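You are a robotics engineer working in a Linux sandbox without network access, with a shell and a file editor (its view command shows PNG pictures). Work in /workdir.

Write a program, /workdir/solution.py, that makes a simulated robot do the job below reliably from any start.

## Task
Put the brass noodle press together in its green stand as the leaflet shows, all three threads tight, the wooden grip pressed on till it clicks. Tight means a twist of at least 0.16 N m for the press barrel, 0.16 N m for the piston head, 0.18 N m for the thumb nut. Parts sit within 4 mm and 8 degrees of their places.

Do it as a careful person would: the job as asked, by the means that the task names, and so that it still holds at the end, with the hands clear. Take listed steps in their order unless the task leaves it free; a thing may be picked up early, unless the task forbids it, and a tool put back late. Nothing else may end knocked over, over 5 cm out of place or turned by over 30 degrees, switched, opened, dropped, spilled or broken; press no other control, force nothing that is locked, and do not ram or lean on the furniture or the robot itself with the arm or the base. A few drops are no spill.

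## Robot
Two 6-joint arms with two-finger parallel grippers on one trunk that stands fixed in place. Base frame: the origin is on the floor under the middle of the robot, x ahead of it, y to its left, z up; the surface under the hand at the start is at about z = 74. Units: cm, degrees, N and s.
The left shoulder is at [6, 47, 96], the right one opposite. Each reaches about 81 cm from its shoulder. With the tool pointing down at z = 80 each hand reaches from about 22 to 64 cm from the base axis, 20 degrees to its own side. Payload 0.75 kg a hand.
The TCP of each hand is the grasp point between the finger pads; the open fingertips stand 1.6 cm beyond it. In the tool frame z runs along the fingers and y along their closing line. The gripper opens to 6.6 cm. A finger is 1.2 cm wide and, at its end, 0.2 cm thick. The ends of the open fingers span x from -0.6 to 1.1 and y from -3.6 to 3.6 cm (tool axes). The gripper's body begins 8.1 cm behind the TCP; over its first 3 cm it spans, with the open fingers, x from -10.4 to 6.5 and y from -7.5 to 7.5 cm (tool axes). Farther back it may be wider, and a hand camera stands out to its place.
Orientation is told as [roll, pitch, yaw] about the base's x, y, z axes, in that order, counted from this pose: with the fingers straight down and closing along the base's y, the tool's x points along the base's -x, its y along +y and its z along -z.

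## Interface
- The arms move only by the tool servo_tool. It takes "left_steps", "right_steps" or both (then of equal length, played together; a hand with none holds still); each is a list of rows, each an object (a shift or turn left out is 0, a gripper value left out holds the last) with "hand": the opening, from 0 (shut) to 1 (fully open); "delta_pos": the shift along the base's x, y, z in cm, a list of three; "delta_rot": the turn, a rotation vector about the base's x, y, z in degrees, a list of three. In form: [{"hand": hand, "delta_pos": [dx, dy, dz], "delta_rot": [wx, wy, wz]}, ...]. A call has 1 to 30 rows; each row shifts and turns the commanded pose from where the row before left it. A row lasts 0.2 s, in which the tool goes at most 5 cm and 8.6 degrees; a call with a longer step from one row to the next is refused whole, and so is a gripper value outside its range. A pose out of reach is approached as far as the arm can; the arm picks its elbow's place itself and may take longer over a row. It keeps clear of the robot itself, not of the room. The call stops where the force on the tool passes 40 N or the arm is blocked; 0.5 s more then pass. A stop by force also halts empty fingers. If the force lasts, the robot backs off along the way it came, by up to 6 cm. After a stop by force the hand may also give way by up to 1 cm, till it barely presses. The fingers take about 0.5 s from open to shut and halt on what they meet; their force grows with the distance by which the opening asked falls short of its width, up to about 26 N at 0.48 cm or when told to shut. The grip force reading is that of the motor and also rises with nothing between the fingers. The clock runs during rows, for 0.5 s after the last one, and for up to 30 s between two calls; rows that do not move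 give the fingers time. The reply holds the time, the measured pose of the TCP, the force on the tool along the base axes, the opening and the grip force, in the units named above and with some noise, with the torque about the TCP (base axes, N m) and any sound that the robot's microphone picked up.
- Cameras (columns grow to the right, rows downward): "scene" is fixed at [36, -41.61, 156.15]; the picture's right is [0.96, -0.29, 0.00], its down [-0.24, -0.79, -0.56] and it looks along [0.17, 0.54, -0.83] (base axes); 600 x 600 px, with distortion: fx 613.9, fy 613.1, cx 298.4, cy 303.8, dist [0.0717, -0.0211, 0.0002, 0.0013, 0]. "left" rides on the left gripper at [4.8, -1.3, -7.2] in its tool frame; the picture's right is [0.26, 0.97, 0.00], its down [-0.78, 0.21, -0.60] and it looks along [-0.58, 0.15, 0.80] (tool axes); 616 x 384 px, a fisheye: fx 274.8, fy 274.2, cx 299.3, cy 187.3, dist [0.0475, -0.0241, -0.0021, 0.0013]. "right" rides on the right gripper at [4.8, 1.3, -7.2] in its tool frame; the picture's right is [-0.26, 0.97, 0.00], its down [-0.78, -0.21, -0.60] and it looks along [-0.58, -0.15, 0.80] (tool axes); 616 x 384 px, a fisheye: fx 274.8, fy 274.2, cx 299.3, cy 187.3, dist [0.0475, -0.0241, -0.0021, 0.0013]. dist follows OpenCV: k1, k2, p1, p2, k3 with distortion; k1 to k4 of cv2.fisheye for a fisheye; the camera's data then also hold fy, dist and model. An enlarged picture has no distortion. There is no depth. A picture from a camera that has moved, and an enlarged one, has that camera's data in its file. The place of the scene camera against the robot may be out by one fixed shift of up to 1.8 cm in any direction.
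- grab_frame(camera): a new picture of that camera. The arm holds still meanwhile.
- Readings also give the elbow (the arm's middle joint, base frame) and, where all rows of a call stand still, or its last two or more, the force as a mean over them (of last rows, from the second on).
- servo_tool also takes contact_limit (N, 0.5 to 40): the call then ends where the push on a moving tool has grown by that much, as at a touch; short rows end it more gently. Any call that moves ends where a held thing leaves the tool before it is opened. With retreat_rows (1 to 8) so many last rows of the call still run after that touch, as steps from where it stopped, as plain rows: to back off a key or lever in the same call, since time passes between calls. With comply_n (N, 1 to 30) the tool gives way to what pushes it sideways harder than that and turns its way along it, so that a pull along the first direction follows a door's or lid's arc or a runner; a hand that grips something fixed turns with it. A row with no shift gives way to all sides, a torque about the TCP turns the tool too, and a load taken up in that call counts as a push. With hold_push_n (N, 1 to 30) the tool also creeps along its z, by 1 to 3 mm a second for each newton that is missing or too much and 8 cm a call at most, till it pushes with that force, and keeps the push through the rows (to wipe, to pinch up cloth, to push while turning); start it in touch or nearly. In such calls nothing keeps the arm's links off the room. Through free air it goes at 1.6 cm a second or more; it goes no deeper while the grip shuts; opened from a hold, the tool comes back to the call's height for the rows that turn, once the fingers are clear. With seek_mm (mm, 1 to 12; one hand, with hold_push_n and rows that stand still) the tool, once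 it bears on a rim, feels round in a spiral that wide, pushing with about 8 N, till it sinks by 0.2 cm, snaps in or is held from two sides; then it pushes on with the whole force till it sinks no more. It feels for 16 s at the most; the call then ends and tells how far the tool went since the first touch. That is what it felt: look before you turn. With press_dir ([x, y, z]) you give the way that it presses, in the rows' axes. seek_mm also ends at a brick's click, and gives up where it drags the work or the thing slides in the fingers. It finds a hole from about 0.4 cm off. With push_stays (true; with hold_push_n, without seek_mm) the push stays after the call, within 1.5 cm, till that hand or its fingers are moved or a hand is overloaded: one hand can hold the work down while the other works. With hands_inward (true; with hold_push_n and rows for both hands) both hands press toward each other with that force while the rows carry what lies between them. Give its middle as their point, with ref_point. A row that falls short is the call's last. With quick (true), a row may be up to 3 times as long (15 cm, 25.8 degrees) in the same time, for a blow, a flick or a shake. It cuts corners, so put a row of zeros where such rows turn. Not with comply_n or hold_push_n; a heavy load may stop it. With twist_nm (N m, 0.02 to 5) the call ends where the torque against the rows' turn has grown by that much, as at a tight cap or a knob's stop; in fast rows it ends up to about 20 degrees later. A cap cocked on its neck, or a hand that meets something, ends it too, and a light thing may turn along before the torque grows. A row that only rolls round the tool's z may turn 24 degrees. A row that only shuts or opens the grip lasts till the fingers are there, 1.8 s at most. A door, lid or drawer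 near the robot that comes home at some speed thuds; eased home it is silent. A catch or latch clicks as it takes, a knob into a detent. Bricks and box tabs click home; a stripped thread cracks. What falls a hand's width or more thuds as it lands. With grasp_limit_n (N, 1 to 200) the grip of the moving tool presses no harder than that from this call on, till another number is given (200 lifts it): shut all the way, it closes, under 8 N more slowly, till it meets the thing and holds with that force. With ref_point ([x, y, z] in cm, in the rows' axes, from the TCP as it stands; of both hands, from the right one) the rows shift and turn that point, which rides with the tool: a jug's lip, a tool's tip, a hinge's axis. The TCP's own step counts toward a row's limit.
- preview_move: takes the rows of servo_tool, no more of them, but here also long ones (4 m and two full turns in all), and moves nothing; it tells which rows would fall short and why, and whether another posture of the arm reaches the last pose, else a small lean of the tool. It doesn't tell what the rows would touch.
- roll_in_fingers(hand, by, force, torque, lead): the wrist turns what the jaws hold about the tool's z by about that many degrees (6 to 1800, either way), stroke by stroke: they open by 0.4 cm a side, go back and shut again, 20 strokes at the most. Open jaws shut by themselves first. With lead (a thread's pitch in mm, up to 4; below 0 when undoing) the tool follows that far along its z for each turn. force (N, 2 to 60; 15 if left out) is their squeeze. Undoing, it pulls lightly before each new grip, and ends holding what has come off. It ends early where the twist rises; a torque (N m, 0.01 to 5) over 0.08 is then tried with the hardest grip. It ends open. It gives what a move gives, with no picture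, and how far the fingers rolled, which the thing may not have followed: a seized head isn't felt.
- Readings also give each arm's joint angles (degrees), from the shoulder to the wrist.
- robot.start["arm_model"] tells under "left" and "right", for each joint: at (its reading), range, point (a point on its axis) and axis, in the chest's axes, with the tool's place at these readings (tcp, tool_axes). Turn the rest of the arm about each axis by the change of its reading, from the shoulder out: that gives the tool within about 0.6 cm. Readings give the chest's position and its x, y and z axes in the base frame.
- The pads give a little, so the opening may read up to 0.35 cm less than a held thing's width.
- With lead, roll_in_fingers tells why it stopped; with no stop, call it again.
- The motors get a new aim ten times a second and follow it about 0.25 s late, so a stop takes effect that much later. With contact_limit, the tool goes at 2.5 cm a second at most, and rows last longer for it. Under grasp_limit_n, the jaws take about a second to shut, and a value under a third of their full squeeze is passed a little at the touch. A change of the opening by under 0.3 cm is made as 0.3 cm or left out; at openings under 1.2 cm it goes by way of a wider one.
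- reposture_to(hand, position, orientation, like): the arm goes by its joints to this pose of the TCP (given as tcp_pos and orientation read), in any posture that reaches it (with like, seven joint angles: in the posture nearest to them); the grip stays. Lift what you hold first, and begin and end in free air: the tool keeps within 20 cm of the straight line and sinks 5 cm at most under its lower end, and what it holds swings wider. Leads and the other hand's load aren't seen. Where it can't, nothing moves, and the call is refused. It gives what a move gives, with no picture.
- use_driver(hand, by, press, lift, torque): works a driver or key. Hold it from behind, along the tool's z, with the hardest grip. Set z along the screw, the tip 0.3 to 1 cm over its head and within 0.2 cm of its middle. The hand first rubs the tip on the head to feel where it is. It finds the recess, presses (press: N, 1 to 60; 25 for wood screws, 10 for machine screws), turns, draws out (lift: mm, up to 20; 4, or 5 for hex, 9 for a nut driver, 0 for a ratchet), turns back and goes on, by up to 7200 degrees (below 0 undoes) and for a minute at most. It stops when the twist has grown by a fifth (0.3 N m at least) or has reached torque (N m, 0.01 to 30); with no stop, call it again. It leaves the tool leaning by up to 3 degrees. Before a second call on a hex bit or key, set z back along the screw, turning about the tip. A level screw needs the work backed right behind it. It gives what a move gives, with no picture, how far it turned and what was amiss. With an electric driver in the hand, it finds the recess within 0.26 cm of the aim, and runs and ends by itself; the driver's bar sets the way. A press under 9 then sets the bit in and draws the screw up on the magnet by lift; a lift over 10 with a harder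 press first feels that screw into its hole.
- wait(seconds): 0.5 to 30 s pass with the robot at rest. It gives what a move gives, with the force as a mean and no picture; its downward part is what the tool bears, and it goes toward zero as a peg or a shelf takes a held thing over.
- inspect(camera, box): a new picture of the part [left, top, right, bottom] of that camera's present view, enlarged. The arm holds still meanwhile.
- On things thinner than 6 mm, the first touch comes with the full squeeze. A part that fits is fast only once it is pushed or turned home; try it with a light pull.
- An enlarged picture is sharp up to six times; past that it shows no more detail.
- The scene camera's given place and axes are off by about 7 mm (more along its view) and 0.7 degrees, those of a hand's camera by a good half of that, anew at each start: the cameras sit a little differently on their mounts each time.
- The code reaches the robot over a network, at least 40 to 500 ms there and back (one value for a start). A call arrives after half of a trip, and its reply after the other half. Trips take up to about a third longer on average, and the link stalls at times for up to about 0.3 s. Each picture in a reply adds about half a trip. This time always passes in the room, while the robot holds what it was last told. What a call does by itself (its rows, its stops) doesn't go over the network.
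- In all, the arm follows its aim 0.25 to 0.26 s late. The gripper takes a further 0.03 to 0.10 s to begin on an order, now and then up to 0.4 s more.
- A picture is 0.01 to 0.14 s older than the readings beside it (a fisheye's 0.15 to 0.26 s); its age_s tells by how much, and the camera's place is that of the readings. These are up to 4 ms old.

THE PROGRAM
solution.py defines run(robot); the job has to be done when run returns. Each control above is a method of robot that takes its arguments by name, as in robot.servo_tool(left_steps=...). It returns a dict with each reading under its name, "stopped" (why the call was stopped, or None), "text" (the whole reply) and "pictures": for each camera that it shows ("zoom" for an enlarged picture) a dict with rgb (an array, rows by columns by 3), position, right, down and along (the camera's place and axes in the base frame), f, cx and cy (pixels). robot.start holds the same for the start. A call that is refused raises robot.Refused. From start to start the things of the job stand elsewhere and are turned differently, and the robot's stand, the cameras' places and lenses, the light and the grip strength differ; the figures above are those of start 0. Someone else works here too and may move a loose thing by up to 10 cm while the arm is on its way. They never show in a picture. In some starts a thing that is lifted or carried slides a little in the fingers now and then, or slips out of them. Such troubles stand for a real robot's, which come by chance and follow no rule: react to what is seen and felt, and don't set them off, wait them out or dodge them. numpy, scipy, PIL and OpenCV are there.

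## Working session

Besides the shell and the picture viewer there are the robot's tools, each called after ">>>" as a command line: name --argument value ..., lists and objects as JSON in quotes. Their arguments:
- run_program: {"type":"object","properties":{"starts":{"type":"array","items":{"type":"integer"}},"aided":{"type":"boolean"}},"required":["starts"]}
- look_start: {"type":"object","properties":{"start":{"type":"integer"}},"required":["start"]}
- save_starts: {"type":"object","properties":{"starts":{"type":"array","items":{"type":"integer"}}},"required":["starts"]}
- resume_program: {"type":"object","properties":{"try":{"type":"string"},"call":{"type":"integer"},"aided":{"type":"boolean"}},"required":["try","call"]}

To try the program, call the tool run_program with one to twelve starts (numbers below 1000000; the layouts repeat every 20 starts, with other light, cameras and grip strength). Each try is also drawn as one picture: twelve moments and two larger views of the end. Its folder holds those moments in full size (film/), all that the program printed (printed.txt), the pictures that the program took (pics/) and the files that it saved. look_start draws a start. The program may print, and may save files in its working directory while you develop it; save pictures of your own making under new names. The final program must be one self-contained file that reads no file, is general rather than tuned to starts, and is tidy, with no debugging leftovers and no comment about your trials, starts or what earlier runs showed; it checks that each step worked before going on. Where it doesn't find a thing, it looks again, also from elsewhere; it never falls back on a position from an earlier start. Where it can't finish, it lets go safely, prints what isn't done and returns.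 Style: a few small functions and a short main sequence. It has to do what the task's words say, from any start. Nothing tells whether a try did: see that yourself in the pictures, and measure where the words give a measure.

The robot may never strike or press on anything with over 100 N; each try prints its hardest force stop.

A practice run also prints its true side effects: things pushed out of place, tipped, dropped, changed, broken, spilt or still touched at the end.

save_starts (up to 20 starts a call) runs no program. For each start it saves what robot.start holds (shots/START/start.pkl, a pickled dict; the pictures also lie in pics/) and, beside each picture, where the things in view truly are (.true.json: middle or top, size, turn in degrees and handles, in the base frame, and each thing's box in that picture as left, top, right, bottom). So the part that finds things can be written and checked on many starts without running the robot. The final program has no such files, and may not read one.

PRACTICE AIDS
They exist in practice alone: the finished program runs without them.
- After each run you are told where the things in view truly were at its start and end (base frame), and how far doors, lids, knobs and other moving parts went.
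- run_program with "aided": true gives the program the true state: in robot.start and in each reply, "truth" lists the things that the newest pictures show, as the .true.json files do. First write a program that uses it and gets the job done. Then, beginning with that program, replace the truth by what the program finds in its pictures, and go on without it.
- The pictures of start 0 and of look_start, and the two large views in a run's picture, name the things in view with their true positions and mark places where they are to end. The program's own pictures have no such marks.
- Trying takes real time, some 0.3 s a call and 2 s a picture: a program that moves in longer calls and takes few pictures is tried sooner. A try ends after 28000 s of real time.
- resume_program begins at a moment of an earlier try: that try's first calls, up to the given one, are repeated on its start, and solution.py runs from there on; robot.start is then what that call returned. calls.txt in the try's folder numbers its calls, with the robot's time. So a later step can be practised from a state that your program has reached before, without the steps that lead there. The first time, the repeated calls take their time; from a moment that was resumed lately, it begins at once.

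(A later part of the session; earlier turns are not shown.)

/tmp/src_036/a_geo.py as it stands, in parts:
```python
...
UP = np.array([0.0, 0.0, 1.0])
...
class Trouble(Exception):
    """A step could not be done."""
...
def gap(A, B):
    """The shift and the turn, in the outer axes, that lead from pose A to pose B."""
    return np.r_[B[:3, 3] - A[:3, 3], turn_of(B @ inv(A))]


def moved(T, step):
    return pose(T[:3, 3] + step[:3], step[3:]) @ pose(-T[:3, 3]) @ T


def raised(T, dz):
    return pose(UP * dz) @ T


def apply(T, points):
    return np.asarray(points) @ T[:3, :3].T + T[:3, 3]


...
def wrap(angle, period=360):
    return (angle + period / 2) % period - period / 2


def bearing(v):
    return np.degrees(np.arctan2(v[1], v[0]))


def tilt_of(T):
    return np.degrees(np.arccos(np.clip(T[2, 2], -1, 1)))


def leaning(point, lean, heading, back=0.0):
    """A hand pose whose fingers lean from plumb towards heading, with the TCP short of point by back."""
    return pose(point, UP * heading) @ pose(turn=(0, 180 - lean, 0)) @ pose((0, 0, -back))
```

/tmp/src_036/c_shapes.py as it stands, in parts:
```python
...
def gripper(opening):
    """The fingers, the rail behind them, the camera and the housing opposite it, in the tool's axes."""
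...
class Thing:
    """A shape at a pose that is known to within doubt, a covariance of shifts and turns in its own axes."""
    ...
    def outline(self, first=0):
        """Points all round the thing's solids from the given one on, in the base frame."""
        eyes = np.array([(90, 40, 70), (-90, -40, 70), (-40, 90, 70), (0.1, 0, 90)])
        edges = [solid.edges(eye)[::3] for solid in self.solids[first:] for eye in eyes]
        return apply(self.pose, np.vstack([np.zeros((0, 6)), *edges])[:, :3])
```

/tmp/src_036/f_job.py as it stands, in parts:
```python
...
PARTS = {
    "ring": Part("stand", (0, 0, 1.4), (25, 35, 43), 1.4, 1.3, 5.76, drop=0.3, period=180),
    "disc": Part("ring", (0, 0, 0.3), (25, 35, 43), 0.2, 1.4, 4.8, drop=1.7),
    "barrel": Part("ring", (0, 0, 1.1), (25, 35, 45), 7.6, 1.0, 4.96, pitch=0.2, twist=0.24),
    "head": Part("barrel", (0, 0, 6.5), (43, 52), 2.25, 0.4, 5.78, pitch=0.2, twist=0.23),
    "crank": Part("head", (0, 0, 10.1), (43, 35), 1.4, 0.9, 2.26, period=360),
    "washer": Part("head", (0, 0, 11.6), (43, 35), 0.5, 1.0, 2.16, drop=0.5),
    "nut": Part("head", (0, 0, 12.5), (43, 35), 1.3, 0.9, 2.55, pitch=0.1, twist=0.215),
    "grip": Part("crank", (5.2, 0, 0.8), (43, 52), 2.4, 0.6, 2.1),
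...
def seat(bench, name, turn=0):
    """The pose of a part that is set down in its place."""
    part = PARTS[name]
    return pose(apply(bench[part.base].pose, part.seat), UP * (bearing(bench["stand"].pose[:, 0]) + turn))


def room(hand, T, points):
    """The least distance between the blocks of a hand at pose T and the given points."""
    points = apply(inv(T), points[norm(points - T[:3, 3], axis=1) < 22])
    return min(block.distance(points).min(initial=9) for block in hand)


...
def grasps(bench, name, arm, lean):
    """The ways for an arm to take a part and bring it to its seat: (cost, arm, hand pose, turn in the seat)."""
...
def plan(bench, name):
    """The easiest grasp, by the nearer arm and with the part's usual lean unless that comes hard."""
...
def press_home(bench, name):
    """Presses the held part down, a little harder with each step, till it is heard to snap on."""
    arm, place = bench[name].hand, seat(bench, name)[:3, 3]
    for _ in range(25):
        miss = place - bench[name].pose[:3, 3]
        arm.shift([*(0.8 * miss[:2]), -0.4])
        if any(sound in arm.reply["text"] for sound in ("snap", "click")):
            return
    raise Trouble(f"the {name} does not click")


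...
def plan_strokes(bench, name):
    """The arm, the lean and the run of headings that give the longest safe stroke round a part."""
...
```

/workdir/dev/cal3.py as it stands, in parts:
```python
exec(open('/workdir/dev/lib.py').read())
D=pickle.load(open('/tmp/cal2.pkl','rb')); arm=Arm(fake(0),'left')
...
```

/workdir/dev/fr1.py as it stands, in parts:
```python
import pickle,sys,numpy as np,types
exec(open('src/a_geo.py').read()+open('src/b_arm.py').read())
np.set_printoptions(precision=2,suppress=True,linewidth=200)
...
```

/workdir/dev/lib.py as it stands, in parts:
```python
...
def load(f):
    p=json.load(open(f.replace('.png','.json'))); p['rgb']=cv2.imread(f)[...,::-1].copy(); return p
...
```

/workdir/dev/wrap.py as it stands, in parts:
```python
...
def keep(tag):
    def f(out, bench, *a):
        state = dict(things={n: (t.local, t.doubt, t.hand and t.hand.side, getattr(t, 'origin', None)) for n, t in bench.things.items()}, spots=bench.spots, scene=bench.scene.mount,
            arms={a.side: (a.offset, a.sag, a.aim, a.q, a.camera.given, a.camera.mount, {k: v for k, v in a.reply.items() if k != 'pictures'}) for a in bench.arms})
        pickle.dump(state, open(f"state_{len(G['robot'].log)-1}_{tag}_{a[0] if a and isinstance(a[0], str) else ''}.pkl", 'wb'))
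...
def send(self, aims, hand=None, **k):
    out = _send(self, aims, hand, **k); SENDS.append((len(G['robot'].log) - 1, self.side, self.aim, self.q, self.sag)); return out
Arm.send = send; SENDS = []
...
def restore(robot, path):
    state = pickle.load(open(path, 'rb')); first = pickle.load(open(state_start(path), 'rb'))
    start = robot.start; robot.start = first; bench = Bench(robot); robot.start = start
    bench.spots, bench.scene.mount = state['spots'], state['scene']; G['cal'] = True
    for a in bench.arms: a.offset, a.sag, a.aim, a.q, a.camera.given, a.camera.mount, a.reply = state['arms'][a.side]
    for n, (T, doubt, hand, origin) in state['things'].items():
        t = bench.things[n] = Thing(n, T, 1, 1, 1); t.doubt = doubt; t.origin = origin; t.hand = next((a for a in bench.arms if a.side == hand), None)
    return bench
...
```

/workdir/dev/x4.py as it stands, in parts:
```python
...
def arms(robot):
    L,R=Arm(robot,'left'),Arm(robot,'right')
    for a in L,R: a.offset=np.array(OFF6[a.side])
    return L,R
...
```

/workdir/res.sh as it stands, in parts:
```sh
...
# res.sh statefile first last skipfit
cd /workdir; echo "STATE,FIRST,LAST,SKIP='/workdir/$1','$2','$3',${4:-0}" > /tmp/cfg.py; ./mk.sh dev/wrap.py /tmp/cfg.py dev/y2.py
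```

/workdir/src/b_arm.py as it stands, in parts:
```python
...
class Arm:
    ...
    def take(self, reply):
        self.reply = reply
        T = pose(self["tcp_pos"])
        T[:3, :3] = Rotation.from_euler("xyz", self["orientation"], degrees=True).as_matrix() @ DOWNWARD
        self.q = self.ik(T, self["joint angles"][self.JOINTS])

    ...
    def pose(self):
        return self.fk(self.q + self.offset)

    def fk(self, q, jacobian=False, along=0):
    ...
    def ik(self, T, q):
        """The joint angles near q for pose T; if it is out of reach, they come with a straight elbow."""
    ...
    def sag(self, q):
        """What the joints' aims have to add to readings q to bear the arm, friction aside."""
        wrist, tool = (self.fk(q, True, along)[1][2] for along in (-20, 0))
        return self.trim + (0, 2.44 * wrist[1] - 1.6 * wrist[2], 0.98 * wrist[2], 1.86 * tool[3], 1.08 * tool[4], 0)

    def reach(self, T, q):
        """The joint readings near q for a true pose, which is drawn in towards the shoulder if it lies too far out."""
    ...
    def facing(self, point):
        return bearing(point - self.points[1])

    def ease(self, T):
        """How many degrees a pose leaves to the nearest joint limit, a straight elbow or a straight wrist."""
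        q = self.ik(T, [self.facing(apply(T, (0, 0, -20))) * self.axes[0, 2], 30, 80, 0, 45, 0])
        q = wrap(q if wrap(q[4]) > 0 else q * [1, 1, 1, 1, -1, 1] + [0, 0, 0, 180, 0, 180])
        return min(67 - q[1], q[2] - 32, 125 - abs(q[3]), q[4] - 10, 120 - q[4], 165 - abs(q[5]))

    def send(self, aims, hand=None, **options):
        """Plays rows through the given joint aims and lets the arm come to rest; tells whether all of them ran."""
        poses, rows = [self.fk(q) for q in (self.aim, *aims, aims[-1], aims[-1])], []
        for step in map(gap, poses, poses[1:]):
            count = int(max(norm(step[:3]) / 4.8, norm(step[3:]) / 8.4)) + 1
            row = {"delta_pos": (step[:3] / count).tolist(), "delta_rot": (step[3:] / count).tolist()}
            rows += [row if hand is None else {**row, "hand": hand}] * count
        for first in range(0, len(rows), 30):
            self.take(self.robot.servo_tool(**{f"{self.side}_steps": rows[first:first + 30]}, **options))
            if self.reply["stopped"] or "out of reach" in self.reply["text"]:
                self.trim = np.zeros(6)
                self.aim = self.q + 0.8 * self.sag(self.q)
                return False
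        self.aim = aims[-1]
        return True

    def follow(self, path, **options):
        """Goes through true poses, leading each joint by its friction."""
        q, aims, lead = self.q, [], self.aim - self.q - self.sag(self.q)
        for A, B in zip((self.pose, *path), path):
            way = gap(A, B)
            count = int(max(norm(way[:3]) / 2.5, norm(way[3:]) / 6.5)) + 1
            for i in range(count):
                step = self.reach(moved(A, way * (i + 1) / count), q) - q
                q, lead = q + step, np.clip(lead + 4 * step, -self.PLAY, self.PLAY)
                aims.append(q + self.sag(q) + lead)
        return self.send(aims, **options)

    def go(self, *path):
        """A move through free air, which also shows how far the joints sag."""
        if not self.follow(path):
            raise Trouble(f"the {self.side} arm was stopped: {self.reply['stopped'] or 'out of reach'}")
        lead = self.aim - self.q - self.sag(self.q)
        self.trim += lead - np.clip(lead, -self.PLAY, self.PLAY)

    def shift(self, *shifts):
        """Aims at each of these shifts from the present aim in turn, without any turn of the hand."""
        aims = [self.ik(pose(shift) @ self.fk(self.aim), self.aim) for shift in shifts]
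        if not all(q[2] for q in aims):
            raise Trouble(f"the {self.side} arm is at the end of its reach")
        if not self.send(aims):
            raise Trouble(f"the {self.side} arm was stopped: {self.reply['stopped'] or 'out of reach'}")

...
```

```bash
cd /workdir && grep -H " off " runs/036*/notes.txt runs/033*/notes.txt | cut -c1-170; grep -n "passes\|force" runs/036_start2/notes.txt | cut -c1-250 | head; python3 - <<'E'
import pickle,numpy as np,glob
for r in sorted(glob.glob('/workdir/runs/036*')):
    L=pickle.load(open(r+'/log.pkl','rb'))
    for side in ('left','right'):
        Q=np.array([o[side+'_joint angles'] for n,k,o in L if side+'_joint angles' in o])
        print(r[-8:],side,Q.min(0),Q.max(0))
print(L[0][2]['arm_model']['left']['range'])
E
```

```text
runs/036_start0/notes.txt:   left off [-0.87 -0.05  0.09  0.49  1.19  0.84] mount [-0.23 -0.34  0.86 -0.29  0.42 -0.02]
runs/036_start0/notes.txt:   right off [-0.43 -0.24  0.28  2.49 -1.12 -2.09] mount [-0.21  0.02  0.44  0.34 -0.03 -0.05]
runs/036_start14/notes.txt:   left off [-0.27 -0.17  0.39 -0.    0.14  2.59] mount [ 0.23  0.21 -0.1  -0.17  0.26 -0.07]
runs/036_start14/notes.txt:   right off [-1.22 -0.19  0.24  3.99  0.28 -0.11] mount [ 0.04 -0.04  0.54 -0.03 -0.19 -0.  ]
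runs/036_start15/notes.txt:   left off [ 0.18  0.05  0.   -2.16  2.23  2.64] mount [-0.03  0.16  0.07  0.03  0.11 -0.07]
runs/036_start15/notes.txt:   right off [ 0.96  0.1  -0.14 -0.72 -0.61  2.42] mount [ 0.21  0.36  0.13 -0.41  0.28  0.06]
runs/036_start16/notes.txt:   left off [-1.1  -0.05  0.25  1.88  0.77  0.14] mount [-0.31  0.02  0.78  0.32  0.19 -0.  ]
runs/036_start16/notes.txt:   right off [ 1.1  -0.1   0.35 -1.7  -1.79  1.35] mount [-0.27 -0.09  0.59 -0.51  0.58  0.03]
runs/036_start17/notes.txt:   left off [ 0.4   0.04 -0.13 -2.68  0.85 -0.29] mount [-0.17 -0.07  0.36 -0.07 -0.11  0.01]
runs/036_start17/notes.txt:   right off [-0.58 -0.16 -0.35  2.92 -0.45 -1.35] mount [ 0.61 -0.16 -0.34  0.19 -0.1  -0.03]
runs/036_start2/notes.txt:   left off [ 0.73  0.17 -0.32 -1.42  0.8   0.63] mount [-0.18 -0.34 -0.16  0.2  -0.05 -0.02]
runs/036_start2/notes.txt:   right off [-0.42  0.14  0.08  0.16  1.77 -1.68] mount [-0.02 -0.18  0.15 -0.04  0.17 -0.04]
runs/036_start4/notes.txt:   left off [-0.75  0.1  -0.07  3.22  0.91 -5.85] mount [ 0.25  0.2  -0.56 -0.16 -0.09  0.15]
runs/036_start4/notes.txt:   right off [-0.8  -0.1   0.2   0.79  2.14 -1.99] mount [ 0.44  0.16 -0.11 -0.12 -0.14 -0.05]
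runs/036_start7/notes.txt:   left off [ 0.83  0.14  0.15 -2.85 -1.   -0.41] mount [ 0.1   0.1   0.44 -0.39  0.28  0.01]
runs/036_start7/notes.txt:   right off [ 1.49 -0.15  0.12 -3.31 -1.65 -0.25] mount [-0.35 -0.21  0.45  0.09  0.24 -0.01]
runs/033_start11/notes.txt:   left off [ 1.21  0.58 -0.99 -1.2  -3.33  3.09] mount [-0.09 -0.12 -0.04 -0.02 -0.15 -0.08]
runs/033_start11/notes.txt:   right off [-1.93 -0.32  0.32  2.59 -0.07 -0.9 ] mount [ 0.45 -0.19  0.24  0.18 -0.12 -0.02]
runs/033_start12/notes.txt:   left off [ 0.47  0.31 -0.33 -2.63  1.45  0.4 ] mount [-0.23  0.05 -0.03  0.11  0.02 -0.01]
runs/033_start12/notes.txt:   right off [ 0.27 -0.19 -0.07  0.56 -0.34  1.05] mount [ 0.38  0.18 -0.13 -0.28  0.34  0.03]
runs/033_start13/notes.txt:   left off [ 1.88  0.71 -0.83 -2.69 -4.34  2.01] mount [ 0.65 -0.09 -0.23 -0.2  -0.28 -0.05]
runs/033_start13/notes.txt:   right off [-0.92  0.04  0.24 -0.66 -0.34 -2.91] mount [ 0.27  0.02 -0.13 -0.18  0.04 -0.07]
293:   >> 355 servo_tool stops so far: 1, the hardest at 40 N | stopped in row 8 (right hand): the force on the tool passed its limit at 40 N (the readings are from after the stop); the commanded pose is now the measured one
6_start0 left [ 13.3 -30.7   0.   45.4 -48.3  28.8 -96.7] [ 74.3  54.6   0.  133.2  42.7  86.6 106.9]
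6_start0 right [  21.7  -24.1    0.    14.8  -51.3   24.9 -115.5] [ 77.2  67.    0.  137.9  64.9  83.5  98.3]
_start14 left [ 13.9 -31.    0.   37.4 -47.1  29.2 -97.3] [ 74.3  58.9   0.  133.2  45.8  96.2 105. ]
_start14 right [  13.4  -24.5    0.    28.6  -98.2   26.5 -114.7] [ 77.4  64.2   0.  130.9  64.6  97.6 134.1]
_start15 left [ 12.6 -30.3   0.   45.6 -45.2  32.6 -98.2] [ 74.   56.1   0.  132.5  48.5  99.  105.3]
_start15 right [  11.6  -24.2    0.    29.3  -91.1   23.1 -114.9] [ 75.4  62.9   0.  131.5  69.1  93.4 128.4]
_start16 left [ 13.6 -30.5   0.   43.7 -49.6  29.1 -96.8] [ 74.5  55.2   0.  133.2  45.6  85.  107.7]
_start16 right [ -40.3  -23.8    0.    28.4 -103.3   25.1 -114.8] [ 75.1  65.9   0.  130.5  70.9  92.1 145.1]
_start17 left [  8.8 -30.7   0.   42.  -44.3  29.7 -93.2] [ 73.1  56.1   0.  133.5  44.4  98.8 107.1]
_start17 right [  19.1  -25.9    0.    25.   -95.2   25.2 -112.6] [ 77.   66.2   0.  134.3  62.   87.9 132.8]
6_start2 left [   8.8  -30.     0.    43.3  -46.3   31.6 -107.5] [ 74.   55.6   0.  132.7  48.5  97.4 101.2]
6_start2 right [  12.3  -25.3    0.    21.5  -95.1   24.6 -113.1] [ 76.8  67.9   0.  133.4  68.4  95.4 136.7]
6_start4 left [ 15.  -31.1   0.   41.7 -50.   29.1 -87.9] [ 76.3  56.    0.  133.6  39.   87.4 114.2]
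6_start4 right [ 21.4 -26.7   0.   18.5 -51.4  24.8 -86.8] [ 77.7  69.1   0.  135.3  48.5  87.2  98.9]
6_start7 left [ 11.5 -30.4   0.   42.4 -44.3  31.2 -94.6] [ 73.1  56.8   0.  133.2  45.8  92.1 108.5]
6_start7 right [ 19.4 -26.3   0.   13.9 -44.7  25.4 -87.7] [ 74.8  70.5   0.  134.8  51.   94.5  95.1]
[[-175.0, 175.0], [-104.0, 70.0], [0.0, 0.0], [2.0, 178.0], [-175.0, 175.0], [-105.0, 126.0], [-175.0, 175.0]]
```

```bash
cd /workdir && python3 - <<'E'
p='src/b_arm.py'; s=open(p).read()
def rep(a,b,n=1):
    global s
    assert s.count(a)==n,(a,s.count(a)); s=s.replace(a,b)
a=s.index('    def send('); 
s=s[:a]+'''    def send(self, aims, hand=None, **options):
        """Plays rows through the given joint aims and lets the arm come to rest; tells whether all of them ran."""
        poses, rows = [self.fk(q) for q in (self.aim, *aims, aims[-1], aims[-1])], []
        for step in map(gap, poses, poses[1:]):
            count = int(max(norm(step[:3]) / 4.8, norm(step[3:]) / 8.4)) + 1
            row = {"delta_pos": (step[:3] / count).tolist(), "delta_rot": (step[3:] / count).tolist()}
            rows += [row if hand is None else {**row, "hand": hand}] * count
        for first in range(0, len(rows), 30):
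            self.take(self.robot.servo_tool(**{f"{self.side}_steps": rows[first:first + 30]}, **options))
            if self.reply["stopped"] or "out of reach" in self.reply["text"]:
                self.trim = np.zeros(6)
                self.aim = self.q + 0.8 * self.sag(self.q)
                return False
        self.aim = aims[-1]
        return True

    def move(self, *aims):
        if not self.send(aims):
            raise Trouble(f"the {self.side} arm was stopped: {self.reply['stopped'] or 'out of reach'}")

    def course(self, path):
        """Joint aims that go through true poses, leading each joint by its sag and its friction."""
        q, aims, lead = self.q, [], self.aim - self.q - self.sag(self.q)
        for A, B in zip((self.pose, *path), path):
            way = gap(A, B)
            count = int(max(norm(way[:3]) / 2.5, norm(way[3:]) / 6.5)) + 1
            for i in range(count):
                step = self.reach(moved(A, way * (i + 1) / count), q) - q
                q, lead = q + step, np.clip(lead + 4 * step, -self.PLAY, self.PLAY)
                aims.append(q + self.sag(q) + lead)
        return aims

    def go(self, *path):
        """A move through free air, which also shows how far the joints sag."""
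        self.move(*self.course(path))
        lead = self.aim - self.q - self.sag(self.q)
        self.trim += lead - np.clip(lead, -self.PLAY, self.PLAY)

    def shifted(self, shift):
        """The present aim after a shift without any turn of the hand."""
        aim = self.ik(pose(shift) @ self.fk(self.aim), self.aim)
        if aim[2] == self.STRAIGHT:
            raise Trouble(f"the {self.side} arm is at the end of its reach")
        return aim

    def miss(self, T, point):
        """What is missing for a point that rides with the hand to be where pose T puts it."""
        return point - apply(self.pose @ inv(T), point)

    def settle(self, T, point, within):
        """Brings the hand to T. Each correction swings up and comes down anew, so that friction always acts alike."""
        if norm(gap(self.pose, T)[:3]) > 1 or norm(gap(self.pose, T)[3:]) > 1.5:
            self.go(raised(T, 1))
        for _ in range(7):
            miss = self.miss(T, point)
            if norm(miss[:2]) < within and abs(miss[2]) < 0.25:
                return
            goal, J, wrist = self.shifted(miss), self.fk(self.q, True)[1], self.fk(self.q, True, -20)[1][:3, :3]
            swings = (0.8, 0, 0), (0, -3, 2.5 * np.sign(solve(wrist, UP)[2]))
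            aside, up = (solve(J, np.r_[wrist @ swing, 0, 0, 0]) for swing in swings)
            self.move(*[goal + (up + aside) * k for k in (0.5, 1, 1)],
                      *[goal + up * k for k in (0.8, 0.6, 0.4, 0.25, 0.12, 0.05, 0)])

    def lower(self, T, point):
        """Sinks straight down to T in short steps, or till something holds the hand up; returns what is left."""
        lost, start = 0.0, self.miss(T, point)
        miss = start
        while miss[2] < -0.07 and lost < 0.5 + 1.5 * (miss[2] - start[2] < 0.3):
            steer = 0.5 * (norm(miss[:2]) > 0.08 and lost < 0.15)
            step = np.r_[miss[:2] * steer, np.clip(0.6 * miss[2], -0.7, -0.15)]
            self.move(self.shifted(step / 2), self.shifted(step))
            before, miss = miss[2], self.miss(T, point)
            lost = 0 if miss[2] - before > -0.6 * step[2] else lost + before - step[2] - miss[2]
        if lost > 0.3:
            self.move(self.shifted(UP * lost))
        return -miss[2]

    def grip(self, width):
        self.send([self.aim], hand=width / 6.6)
        return float(self["opening"])
'''
open(p,'w').write(s)
p='src/f_job.py'; s=open(p).read()
rep('arm.shift([*(0.8 * miss[:2]), -0.4])','arm.move(arm.shifted([*(0.8 * miss[:2]), -0.4]))')
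open(p,'w').write(s)
p='dev/lib.py'; s=open(p).read()
rep("a.offset, a.sag, a.aim","a.offset, a.trim, a.aim"); open(p,'w').write(s)
p='dev/wrap.py'; s=open(p).read()
s=s.replace("a.offset, a.sag, a.aim","a.offset, a.trim, a.aim").replace("self.q, self.sag))","self.q, self.trim))")
open(p,'w').write(s)
E
cat > dev/t9.py <<'E'
exec(open('/workdir/dev/lib.py').read())
def joints(arm,T):
    q = arm.ik(T, [arm.facing(apply(T, (0, 0, -20))) * arm.axes[0, 2], 30, 80, 0, 45, 0])
    return wrap(q if wrap(q[4]) > 0 else q * [1, 1, 1, 1, -1, 1] + [0, 0, 0, 180, 0, 180]).round()
b=restore(sorted(glob.glob('runs/036_start0/state_*survey*'))[0])
print(b['stand'].pose[:3,3])
for n in PARTS:
    part=PARTS[n]
    if n=='washer': b.things['block']=Thing('block',raised(pose(b[n].pose[:3,3]),-0.8),1,1,1)
    if n in('head','crank','washer','nut','grip'):
      for arm in b.arms[1:]:
        for lean in (39,43,47,51,55):
            c,_,T,turn=min(grasps(b,n,arm,lean),key=lambda o:o[0]); H=seat(b,n,turn)@inv(b[n].pose)@T
            print('   ',n,arm.side,lean,round(c,2),'pick head',round(bearing(T[:,2])),joints(arm,T),'place head',round(bearing(H[:,2])),joints(arm,H),joints(arm,raised(H,5)))
    t=time.time(); arm,T,turn=plan(b,n); print(n,arm.side,round(180-tilt_of(T)),round(bearing(T[:,2])),turn,round(time.time()-t,1))
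    b[n].pose=seat(b,n,turn)
    if part.pitch:
        arm,lean,hs=plan_strokes(b,n); ax=apply(b[n].pose,UP*part.height); print('  strokes',arm.side,lean,hs[[0,-1]],'facing',arm.facing(ax),[joints(arm,leaning(ax,lean,h,part.back)) for h in hs[[0,len(hs)//2,-1]]])
        b[n].pose=raised(b[n].pose,-0.6)
E
python3 dev/t9.py
```

```text
[51.1   4.46 74.75]
ring left 25 -67 0 1.2
disc left 25 50 355 1.2
barrel left 25 -22 70 1.1
  strokes left 30 [ 11.68 -98.32] facing -43.32329860931727 [array([ 52.,  52.,  50., -29.,  66.,  73.]), array([43., 40., 73.,  0., 37., -0.]), array([ 35.,  52.,  50.,  29.,  66., -73.])]
    head right 39 0.61 pick head 17 [ 35.  55.  65. -29.  25.  41.] place head 47 [49. 51. 57. -2. 33.  3.] [49. 48. 53. -2. 40.  3.]
    head right 43 0.6 pick head 12 [ 37.  55.  68. -46.  24.  62.] place head 37 [ 52.  50.  61. -20.  29.  29.] [ 52.  46.  58. -17.  35.  25.]
    head right 47 0.63 pick head 12 [ 37.  55.  71. -61.  21.  78.] place head 67 [ 44.  50.  63.  38.  28. -51.] [ 44.  46.  60.  32.  34. -44.]
    head right 51 0.64 pick head 7 [ 39.  56.  71. -75.  25.  95.] place head 22 [ 56.  51.  62. -53.  33.  71.] [ 56.  47.  60. -46.  37.  63.]
    head right 55 0.62 pick head 12 [ 38.  55.  76. -97.  22. 113.] place head 72 [ 42.  50.  67.  65.  27. -81.] [ 42.  45.  66.  56.  30. -70.]
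head right 43 12 115 1.6
  strokes right 46 [93.76  3.76] facing 48.762219739195906 [array([ 39.,  63.,  37.,  44.,  59., -71.]), array([49., 48., 66.,  0., 20., -0.]), array([ 59.,  63.,  37., -44.,  59.,  71.])]
    crank right 39 2.28 pick head 75 [  30.   40.   99.   69.   28. -104.] place head 62 [ 46.  46.  48.  14.  49. -22.] [ 46.  47.  37.  12.  59. -20.]
    crank right 43 1.77 pick head 90 [  26.   44.   92.   65.   42. -114.] place head 77 [ 42.  49.  45.  30.  53. -47.] [ 42.  49.  35.  27.  62. -41.]
    crank right 47 1.25 pick head 90 [  25.   45.   93.   72.   44. -121.] place head 77 [ 41.  46.  52.  36.  47. -53.] [ 41.  45.  44.  32.  55. -46.]
    crank right 51 0.99 pick head 95 [  23.   48.   90.   72.   51. -125.] place head 82 [ 39.  47.  52.  45.  48. -64.] [ 39.  46.  45.  40.  55. -57.]
    crank right 55 1.37 pick head 90 [  23.   48.   94.   82.   50. -132.] place head 77 [ 40.  44.  61.  52.  39. -68.] [ 40.  41.  56.  45.  44. -59.]
crank right 43 90 0 7.4
    washer right 39 1.34 pick head -5 [ 41.  35. 114. -85.  27. 124.] place head 50 [48. 45. 49.  1. 47. -2.] [48. 45. 40.  1. 57. -2.]
    washer right 43 1.01 pick head -5 [ 42.  35. 115. -95.  30. 134.] place head 55 [ 47.  42.  56.   9.  40. -13.] [ 47.  41.  48.   7.  48. -11.]
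    washer right 47 0.88 pick head -10 [ 45.  38. 114. -94.  37. 139.] place head 35 [ 53.  41.  60. -22.  35.  31.] [ 53.  40.  53. -19.  43.  26.]
    washer right 51 0.9 pick head -10 [ 46.  39. 115. -99.  41. 146.] place head 30 [ 54.  41.  63. -35.  33.  47.] [ 54.  39.  57. -30.  40.  39.]
    washer right 55 0.96 pick head -10 [  47.   41.  115. -103.   45.  151.] place head 25 [ 56.  41.  64. -49.  34.  63.] [ 56.  39.  59. -42.  40.  53.]
washer right 43 -5 150 5.8
    nut right 39 0.96 pick head -20 [ 37.  44.  91. -60.  37. 103.] place head 51 [48. 45. 46.  2. 50. -4.] [48. 46. 34.  2. 61. -3.]
    nut right 43 0.41 pick head 65 [  14.   43.   95.   72.   34. -112.] place head 51 [48. 42. 54.  3. 42. -4.] [48. 41. 45.  2. 51. -4.]
    nut right 47 0.29 pick head 65 [  13.   44.   97.   81.   36. -121.] place head 56 [ 47.  40.  59.  12.  35. -16.] [ 47.  38.  52.  10.  44. -14.]
    nut right 51 0.27 pick head 60 [  13.   44.  101.   96.   35. -132.] place head 66 [ 44.  40.  61.  32.  34. -42.] [ 44.  38.  55.  26.  42. -35.]
    nut right 55 0.29 pick head 60 [  12.   45.  102.  103.   39. -139.] place head 26 [ 56.  40.  63. -46.  35.  58.] [ 56.  38.  57. -39.  41.  49.]
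nut right 43 65 75 1.3
  strokes left 46 [ 11.68 -98.32] facing -43.32329860931727 [array([ 56.,  43.,  52., -45.,  70.,  78.]), array([43., 26., 82.,  0., 26., -0.]), array([ 30.,  43.,  52.,  45.,  70., -78.])]
    grip right 39 0.37 pick head -8 [ 30.  51.  75. -48.  31.  74.] place head 48 [45. 35. 65.  3. 41. -4.] [45. 34. 57.  2. 50. -4.]
    grip right 43 0.34 pick head -8 [ 30.  50.  78. -60.  29.  86.] place head 63 [ 41.  35.  67.  23.  40. -35.] [ 41.  33.  60.  20.  48. -30.]
    grip right 47 0.33 pick head -8 [ 31.  50.  80. -72.  29.  98.] place head 73 [ 38.  36.  67.  38.  43. -56.] [ 38.  34.  60.  33.  49. -49.]
    grip right 51 0.33 pick head -8 [ 32.  51.  82. -84.  30. 110.] place head 78 [ 36.  37.  68.  48.  44. -68.] [ 36.  35.  62.  43.  50. -60.]
    grip right 55 0.32 pick head 47 [  14.   50.   86.  103.   28. -125.] place head 13 [ 56.  37.  71. -57.  42.  77.] [ 56.  34.  65. -50.  47.  68.]
grip right 43 -8 160 1.1
```

```bash
cd /workdir && python3 - <<'E'
p='src/f_job.py'; s=open(p).read()
def rep(a,b,n=1):
    global s
    assert s.count(a)==n,(a,s.count(a)); s=s.replace(a,b)
rep('(43, 52), 2.25, 0.4, 5.78','(43, 52), 2.5, 0.9, 5.78')
rep('(0, 0, 10.1), (43, 35)','(0, 0, 10.1), (47, 51)')
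rep('(0, 0, 11.6), (43, 35), 0.5, 1.0, 2.16, drop=0.5','(0, 0, 11.6), (43, 47), 0.5, 1.0, 2.16, drop=0.75')
rep('(0, 0, 12.5), (43, 35)','(0, 0, 12.5), (43, 47)')
open(p,'w').write(s)
E
cat > dev/t10.py <<'E'
exec(open('/workdir/dev/t9.py').read().split('b=restore')[0])
b=restore(sorted(glob.glob('runs/036_start14/state_*fit_head*'))[0]); name='head'; part=PARTS[name]
points = np.vstack([thing.outline() for thing in b.things.values()])
axis, hand = apply(b[name].pose, UP * part.height), gripper(part.opening)
points = points[norm(points - axis, axis=1) > part.width / 2 + 1]
for arm,lean in product(b.arms,range(30,51,4)):
    print(arm.side,lean,[(round(arm.ease(T)),round(room(hand,T,points),1)) for h in arm.facing(axis)+np.arange(55,-1,-11) for T in [leaning(axis,lean,h,part.back)]],joints(arm,T))
E
python3 dev/t10.py | sed 's/np.float64//g'; grep -H "strokes " runs/036*/notes.txt | grep -v plan_
```

```text
runs/036_start0/notes.txt:   strokes left 30 [ 11.7 -98.3]
runs/036_start0/notes.txt:   strokes right 46 [93.66  3.66]
runs/036_start14/notes.txt:   strokes left 30 [ 11.53 -98.47]
runs/036_start14/notes.txt:   strokes left 30 [ 11.52 -98.48]
runs/036_start14/notes.txt:   strokes right 46 [93.56  3.56]
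runs/036_start14/notes.txt:   strokes left 46 [ 11.62 -98.38]
runs/036_start15/notes.txt:   strokes left 38 [ 11.6 -98.4]
runs/036_start15/notes.txt:   strokes right 46 [94.  4.]
runs/036_start15/notes.txt:   strokes left 46 [ 11.49 -98.51]
runs/036_start16/notes.txt:   strokes left 30 [ 11.67 -98.33]
runs/036_start16/notes.txt:   strokes right 46 [93.57  3.57]
runs/036_start16/notes.txt:   strokes left 46 [ 11.77 -98.23]
runs/036_start17/notes.txt:   strokes left 30 [ 11.77 -98.23]
runs/036_start17/notes.txt:   strokes right 46 [93.64  3.64]
runs/036_start2/notes.txt:   strokes left 30 [ 11.06 -98.94]
runs/036_start2/notes.txt:   strokes right 46 [98.43 -1.57]
runs/036_start2/notes.txt:   strokes right 46 [98.48 -1.52]
runs/036_start2/notes.txt:   strokes left 46 [ 10.91 -99.09]
runs/036_start4/notes.txt:   strokes left 30 [ 10.91 -99.09]
runs/036_start4/notes.txt:   strokes right 46 [98.4 -1.6]
runs/036_start4/notes.txt:   strokes right 46 [98.54 -1.46]
runs/036_start4/notes.txt:   strokes right 46 [98.54 -1.46]
runs/036_start4/notes.txt:   strokes right 46 [98.54 -1.46]
runs/036_start4/notes.txt:   strokes right 46 [98.54 -1.46]
runs/036_start7/notes.txt:   strokes left 30 [ 11.78 -98.22]
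runs/036_start7/notes.txt:   strokes right 46 [93.4  3.4]
runs/036_start7/notes.txt:   strokes right 46 [93.74  3.74]
runs/036_start7/notes.txt:   strokes right 46 [93.74  3.74]
runs/036_start7/notes.txt:   strokes right 46 [93.74  3.74]
runs/036_start7/notes.txt:   strokes right 46 [93.74  3.74]Traceback (most recent call last):
  File "/workdir/dev/t10.py", line 7, in <module>
    print(arm.side,lean,[(round(arm.ease(T)),round(room(hand,T,points),1)) for h in arm.facing(axis)+np.arange(55,-1,-11) for T in [leaning(axis,lean,h,part.back)]],joints(arm,T))
                                                                                                                                                                                ^
NameError: name 'T' is not defined. Did you mean: 'TP'?
```

```bash
cd /workdir && sed -i 's/joints(arm,T))$/joints(arm,leaning(axis,lean,arm.facing(axis),part.back)))/' dev/t10.py && python3 dev/t10.py | sed 's/np.float64//g'; sed -n '/^tighten.*head/,/^fit.*crank/p' runs/036_start16/notes.txt | cut -c1-200 | head -70
```

```text
left 30 [(14, (-0.1)), (19, (-0.1)), (22, (-0.1)), (25, (-0.1)), (26, (-0.1)), (26, (-0.1))] [43. 41. 72.  0. 38. -0.]
left 34 [(15, (0.2)), (20, (0.3)), (24, (0.3)), (26, (0.3)), (23, (0.3)), (21, (0.3))] [43. 39. 76.  0. 31. -0.]
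left 38 [(16, (0.7)), (21, (0.7)), (25, (0.7)), (23, (0.7)), (16, (0.7)), (14, (0.7))] [43. 37. 81.  0. 24. -0.]
left 42 [(17, (1.1)), (22, (1.1)), (26, (1.1)), (19, (1.1)), (11, (1.2)), (7, (1.1))] [43. 36. 85.  0. 17. -0.]
left 46 [(17, (1.6)), (22, (1.6)), (26, (1.6)), (15, (1.6)), (5, (1.6)), (0, (1.6))] [43. 36. 88.  0. 10. -0.]
left 50 [(16, (1.7)), (22, (1.9)), (26, (1.9)), (14, (1.7)), (2, (2.0)), (-7, (2.1))] [43. 35. 91.  0.  3. -0.]
right 30 [(-20, (-0.1)), (-20, (-0.1)), (-9, (-0.1)), (4, (-0.1)), (9, (-0.1)), (11, (-0.1))] [49. 56. 43.  0. 52. -0.]
right 34 [(-20, (0.3)), (-20, (0.3)), (4, (0.3)), (12, (0.3)), (14, (0.3)), (15, (0.2))] [49. 52. 51.  0. 43. -0.]
right 38 [(-20, (0.7)), (-5, (0.7)), (10, (0.7)), (14, (0.7)), (17, (0.7)), (17, (0.7))] [49. 50. 57.  0. 35. -0.]
right 42 [(-20, (1.2)), (3, (1.2)), (12, (1.2)), (16, (1.1)), (18, (1.1)), (17, (1.1))] [49. 48. 63.  0. 27. -0.]
right 46 [(-20, (1.7)), (7, (1.7)), (14, (1.7)), (18, (1.6)), (14, (1.6)), (10, (1.6))] [49. 46. 68.  0. 20. -0.]
right 50 [(-20, (1.9)), (8, (1.7)), (14, (1.9)), (18, (2.0)), (8, (2.1)), (3, (2.1))] [49. 46. 72.  0. 13. -0.]
tighten ['', 'head'] call 244 t=None
plan_strokes ['', 'head'] call 244 t=None
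   strokes right 46 [93.57  3.57]
    grip right calls 245-245 6.6 -> 6.6 TRUE [51.1, 3.9, 89.8] yaw -70.0 tilt 0
  look 247 right head  True m=0.56 moved [-0.12  0.16 -0.01 -0.1  -0.11 -0.  ] sd [0.01 0.02 0.01] ERR [-0.03  0.14  0.14  0.    0.28  0.  ]
    swing 248 True to 2 [ 0.06  0.06 -0.1 ] T [0.   0.03 0.16] F [-11.8 -19.2   0.7] TRUE [51.1, 3.9, 89.8] yaw -70.0 tilt 0
    swing 249 True to 92 [-0.04 -0.16 -0.33] T [-0.05 -0.04 -0.14] F [-15.3  -9.9   1.1] TRUE [51.1, 3.9, 89.8] yaw -70.0 tilt 0
    swing 250 True to 73 [-0.16 -0.19 -0.02] T [-0.04  0.07  0.17] F [15.6 12.7 -3.8] TRUE [51.1, 3.9, 89.8] yaw -70.0 tilt 0
    swing 251 True to 93 [-0.08 -0.04 -0.08] T [ 0.   -0.04 -0.09] F [-18.3 -11.5   0.5] TRUE [51.1, 3.9, 89.8] yaw -70.0 tilt 0
    lower right calls 252-258 miss [-0.09  0.01 -0.02] F [-3.2 -1.8  3.6]
    grip right calls 259-259 0 -> 5.65 TRUE [51.3, 4.0, 89.8] yaw -70.0 tilt 1
    swing 260 True to 2 [-0.14  0.04 -0.23] T [-0.25 -0.04  0.21] F [-12.3 -20.2   3.5] TRUE [51.1, 4.0, 89.7] yaw -162.0 tilt 0
    grip right calls 261-261 6.6 -> 6.6 TRUE [51.1, 4.0, 89.7] yaw -162.0 tilt 0
    swing 262 True to 94 [-0.03  0.01 -0.01] T [ 0.11  0.06 -0.18] F [-18.1 -12.8   2.3] TRUE [51.1, 4.0, 89.7] yaw -162.0 tilt 0
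    grip right calls 263-263 0 -> 5.65 TRUE [51.2, 4.0, 89.7] yaw -162.0 tilt 0
    swing 264 True to 2 [-0.1  -0.04 -0.27] T [ 0.11 -0.16  0.18] F [-11.3 -19.3   2.3] TRUE [51.2, 4.1, 89.7] yaw 106.0 tilt 0
    grip right calls 265-265 6.6 -> 6.6 TRUE [51.1, 4.1, 89.7] yaw 105.0 tilt 0
    swing 266 True to 93 [ 0.01 -0.05 -0.05] T [ 0.07  0.05 -0.18] F [-15.2 -11.4   1.7] TRUE [51.1, 4.1, 89.7] yaw 105.0 tilt 0
    grip right calls 267-267 0 -> 5.65 TRUE [51.1, 4.1, 89.7] yaw 105.0 tilt 0
    swing 268 True to 2 [-0.2  -0.09 -0.37] T [ 0.06 -0.18  0.19] F [-11.3 -19.    3.8] TRUE [51.3, 4.2, 89.6] yaw 13.0 tilt 1
    grip right calls 269-269 6.6 -> 6.6 TRUE [51.1, 4.1, 89.6] yaw 13.0 tilt 0
    swing 270 True to 93 [-0.06 -0.02  0.1 ] T [-0.07 -0.01 -0.14] F [-12.   -8.3   1.5] TRUE [51.1, 4.1, 89.6] yaw 13.0 tilt 0
    grip right calls 271-271 0 -> 5.65 TRUE [51.2, 4.1, 89.6] yaw 14.0 tilt 0
    swing 272 True to 2 [-0.14 -0.04 -0.2 ] T [ 0.06 -0.13  0.22] F [-11.9 -18.8   2.3] TRUE [51.3, 4.2, 89.6] yaw -78.0 tilt 1
    grip right calls 273-273 6.6 -> 6.6 TRUE [51.2, 4.1, 89.6] yaw -78.0 tilt 0
    swing 274 True to 93 [-0.02  0.07 -0.06] T [ 0.06  0.08 -0.18] F [-17.7 -13.3   2.1] TRUE [51.2, 4.1, 89.6] yaw -78.0 tilt 0
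    grip right calls 275-275 0 -> 5.65 TRUE [51.2, 4.1, 89.6] yaw -78.0 tilt 0
    swing 276 True to 2 [-0.1  -0.07 -0.36] T [ 0.01 -0.13  0.18] F [-12.1 -19.6   2.8] TRUE [51.3, 4.2, 89.6] yaw -169.0 tilt 1
    grip right calls 277-277 6.6 -> 6.6 TRUE [51.1, 4.1, 89.5] yaw -169.0 tilt 0
    swing 278 True to 94 [-0.08 -0.09 -0.09] T [ 0.07  0.01 -0.12] F [-18.9 -13.9   1.6] TRUE [51.1, 4.1, 89.5] yaw -169.0 tilt 0
    grip right calls 279-279 0 -> 5.67 TRUE [51.2, 4.1, 89.5] yaw -170.0 tilt 0
    swing 280 True to 2 [-0.13  0.01 -0.36] T [ 0.23 -0.07  0.19] F [-10.4 -18.8   3.4] TRUE [51.2, 4.1, 89.5] yaw 99.0 tilt 0
    grip right calls 281-281 6.6 -> 6.6 TRUE [51.2, 4.1, 89.5] yaw 99.0 tilt 0
    swing 282 True to 94 [-0.02 -0.05 -0.01] T [-0.04 -0.06 -0.15] F [-17.5 -12.3   2.5] TRUE [51.2, 4.1, 89.5] yaw 99.0 tilt 0
    grip right calls 283-283 0 -> 5.67 TRUE [51.2, 4.1, 89.5] yaw 99.0 tilt 0
    swing 284 True to 2 [-0.1  -0.04 -0.27] T [ 0.23 -0.13  0.2 ] F [-11.  -19.3   3.9] TRUE [51.2, 4.2, 89.4] yaw 8.0 tilt 0
    grip right calls 285-285 6.6 -> 6.6 TRUE [51.2, 4.1, 89.4] yaw 8.0 tilt 0
    swing 286 True to 93 [-0.02  0.09 -0.02] T [-0.06 -0.01 -0.14] F [-17.7 -12.    2. ] TRUE [51.2, 4.1, 89.4] yaw 8.0 tilt 0
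    grip right calls 287-287 0 -> 5.72 TRUE [51.2, 4.1, 89.4] yaw 8.0 tilt 0
    swing 288 True to 2 [-0.05 -0.04 -0.34] T [ 0.08 -0.18  0.22] F [-10.7 -18.4   3.1] TRUE [51.3, 4.2, 89.4] yaw -82.0 tilt 1
    grip right calls 289-289 6.6 -> 6.6 TRUE [51.2, 4.1, 89.4] yaw -82.0 tilt 0
    swing 290 True to 93 [-0.02  0.    0.03] T [-0.09 -0.07 -0.12] F [-17.4 -12.    3.1] TRUE [51.2, 4.1, 89.4] yaw -82.0 tilt 0
    grip right calls 291-291 0 -> 5.7 TRUE [51.2, 4.1, 89.4] yaw -82.0 tilt 0
    swing 292 True to 2 [-0.05 -0.07 -0.24] T [ 0.24 -0.15  0.2 ] F [-10.9 -18.7   2. ] TRUE [51.2, 4.2, 89.3] yaw -173.0 tilt 0
    grip right calls 293-293 6.6 -> 6.6 TRUE [51.2, 4.1, 89.3] yaw -173.0 tilt 0
    swing 294 True to 94 [ 0.02 -0.03 -0.1 ] T [ 0.11  0.01 -0.13] F [-17.8 -13.1   2.4] TRUE [51.2, 4.1, 89.3] yaw -173.0 tilt 0
    grip right calls 295-295 0 -> 5.7 TRUE [51.1, 4.1, 89.3] yaw -173.0 tilt 0
    swing 296 True to 2 [-0.09 -0.06 -0.34] T [ 0.28 -0.1   0.23] F [-10.2 -18.2   3.2] TRUE [51.2, 4.2, 89.3] yaw 97.0 tilt 0
    grip right calls 297-297 6.6 -> 6.6 TRUE [51.2, 4.1, 89.3] yaw 97.0 tilt 0
    swing 298 True to 94 [ 0.03 -0.01 -0.03] T [ 0.07  0.07 -0.15] F [-16.1 -11.8   2.5] TRUE [51.2, 4.1, 89.3] yaw 97.0 tilt 0
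    grip right calls 299-299 0 -> 5.7 TRUE [51.2, 4.1, 89.3] yaw 97.0 tilt 0
    swing 300 True to 2 [-0.04 -0.04 -0.22] T [ 0.11 -0.11  0.21] F [-11.2 -19.6   2.5] TRUE [51.2, 4.1, 89.2] yaw 6.0 tilt 0
    grip right calls 301-301 6.6 -> 6.6 TRUE [51.2, 4.1, 89.2] yaw 6.0 tilt 0
    swing 302 True to 94 [ 0.06  0.09 -0.06] T [ 0.08 -0.09  0.02] F [-17.7 -12.9   1.8] TRUE [51.2, 4.1, 89.2] yaw 6.0 tilt 0
    grip right calls 303-303 0 -> 5.75 TRUE [51.1, 4.1, 89.2] yaw 6.0 tilt 0
    swing 304 True to 2 [-0.49  0.06 -0.32] T [-0.45  0.05  0.24] F [-0.1 -2.2  2.6] TRUE [51.0, 3.9, 89.2] yaw -70.0 tilt 1
    grip right calls 305-305 6.6 -> 6.6 TRUE [51.2, 4.1, 89.2] yaw -70.0 tilt 0
    swing 306 True to 94 [-0.02 -0.17  0.09] T [ 0.08  0.08 -0.22] F [-17.8 -12.6   2.3] TRUE [51.2, 4.1, 89.2] yaw -70.0 tilt 0
    grip right calls 307-307 0 -> 5.65 TRUE [51.2, 4.1, 89.2] yaw -70.0 tilt 0
   >> 308 servo_tool stopped in row 3 (right hand): the torque grew by the amount asked; the commanded pose is now the measured one
    swing 308 False to 82 [ 0.03 -0.19 -0.26] T [-0.02 -0.07 -0.11] F [-13.3  -9.5   1.6] TRUE [50.7, 3.8, 89.3] yaw -68.0 tilt 2
    grip right calls 309-309 6.6 -> 6.6 TRUE [51.1, 4.1, 89.2] yaw -68.0 tilt 0
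    swing 310 True to 94 [-0.03  0.13  0.34] T [ 0.08  0.09 -0.2 ] F [-17.8 -13.2   2.2] TRUE [51.1, 4.0, 89.2] yaw -69.0 tilt 0
    swing 311 True to 74 [-0.16 -0.    0.21] T [-0.14  0.1   0.07] F [15.6 13.  -4.2] TRUE [51.2, 4.1, 89.2] yaw -70.0 tilt 0
    swing 312 True to 94 [-0.11  0.12  0.07] T [ 0.15 -0.11  0.  ] F [-18.8 -13.3   2.1] TRUE [51.2, 4.1, 89.2] yaw -70.0 tilt 0
    grip right calls 313-313 0 -> 5.67 TRUE [51.2, 4.1, 89.2] yaw -70.0 tilt 0
   >> 314 servo_tool stopped in row 3 (right hand): the torque grew by the amount asked; the commanded pose is now the measured one
    swing 314 False to 93 [-0.17  0.28 -0.23] T [ 0.07 -0.09 -0.23] F [-15.9 -10.6  -0.2] TRUE [51.1, 4.0, 89.2] yaw -68.0 tilt 0
    grip right calls 315-315 6.6 -> 6.6 TRUE [51.1, 4.0, 89.2] yaw -68.0 tilt 0
  look 317 right head  True m=0.58 moved [-0.    0.13  0.08  0.11  0.05  0.  ] sd [0.01 0.02 0.01] ERR [-0.02  0.16  0.17  0.    0.24  0.  ]
```

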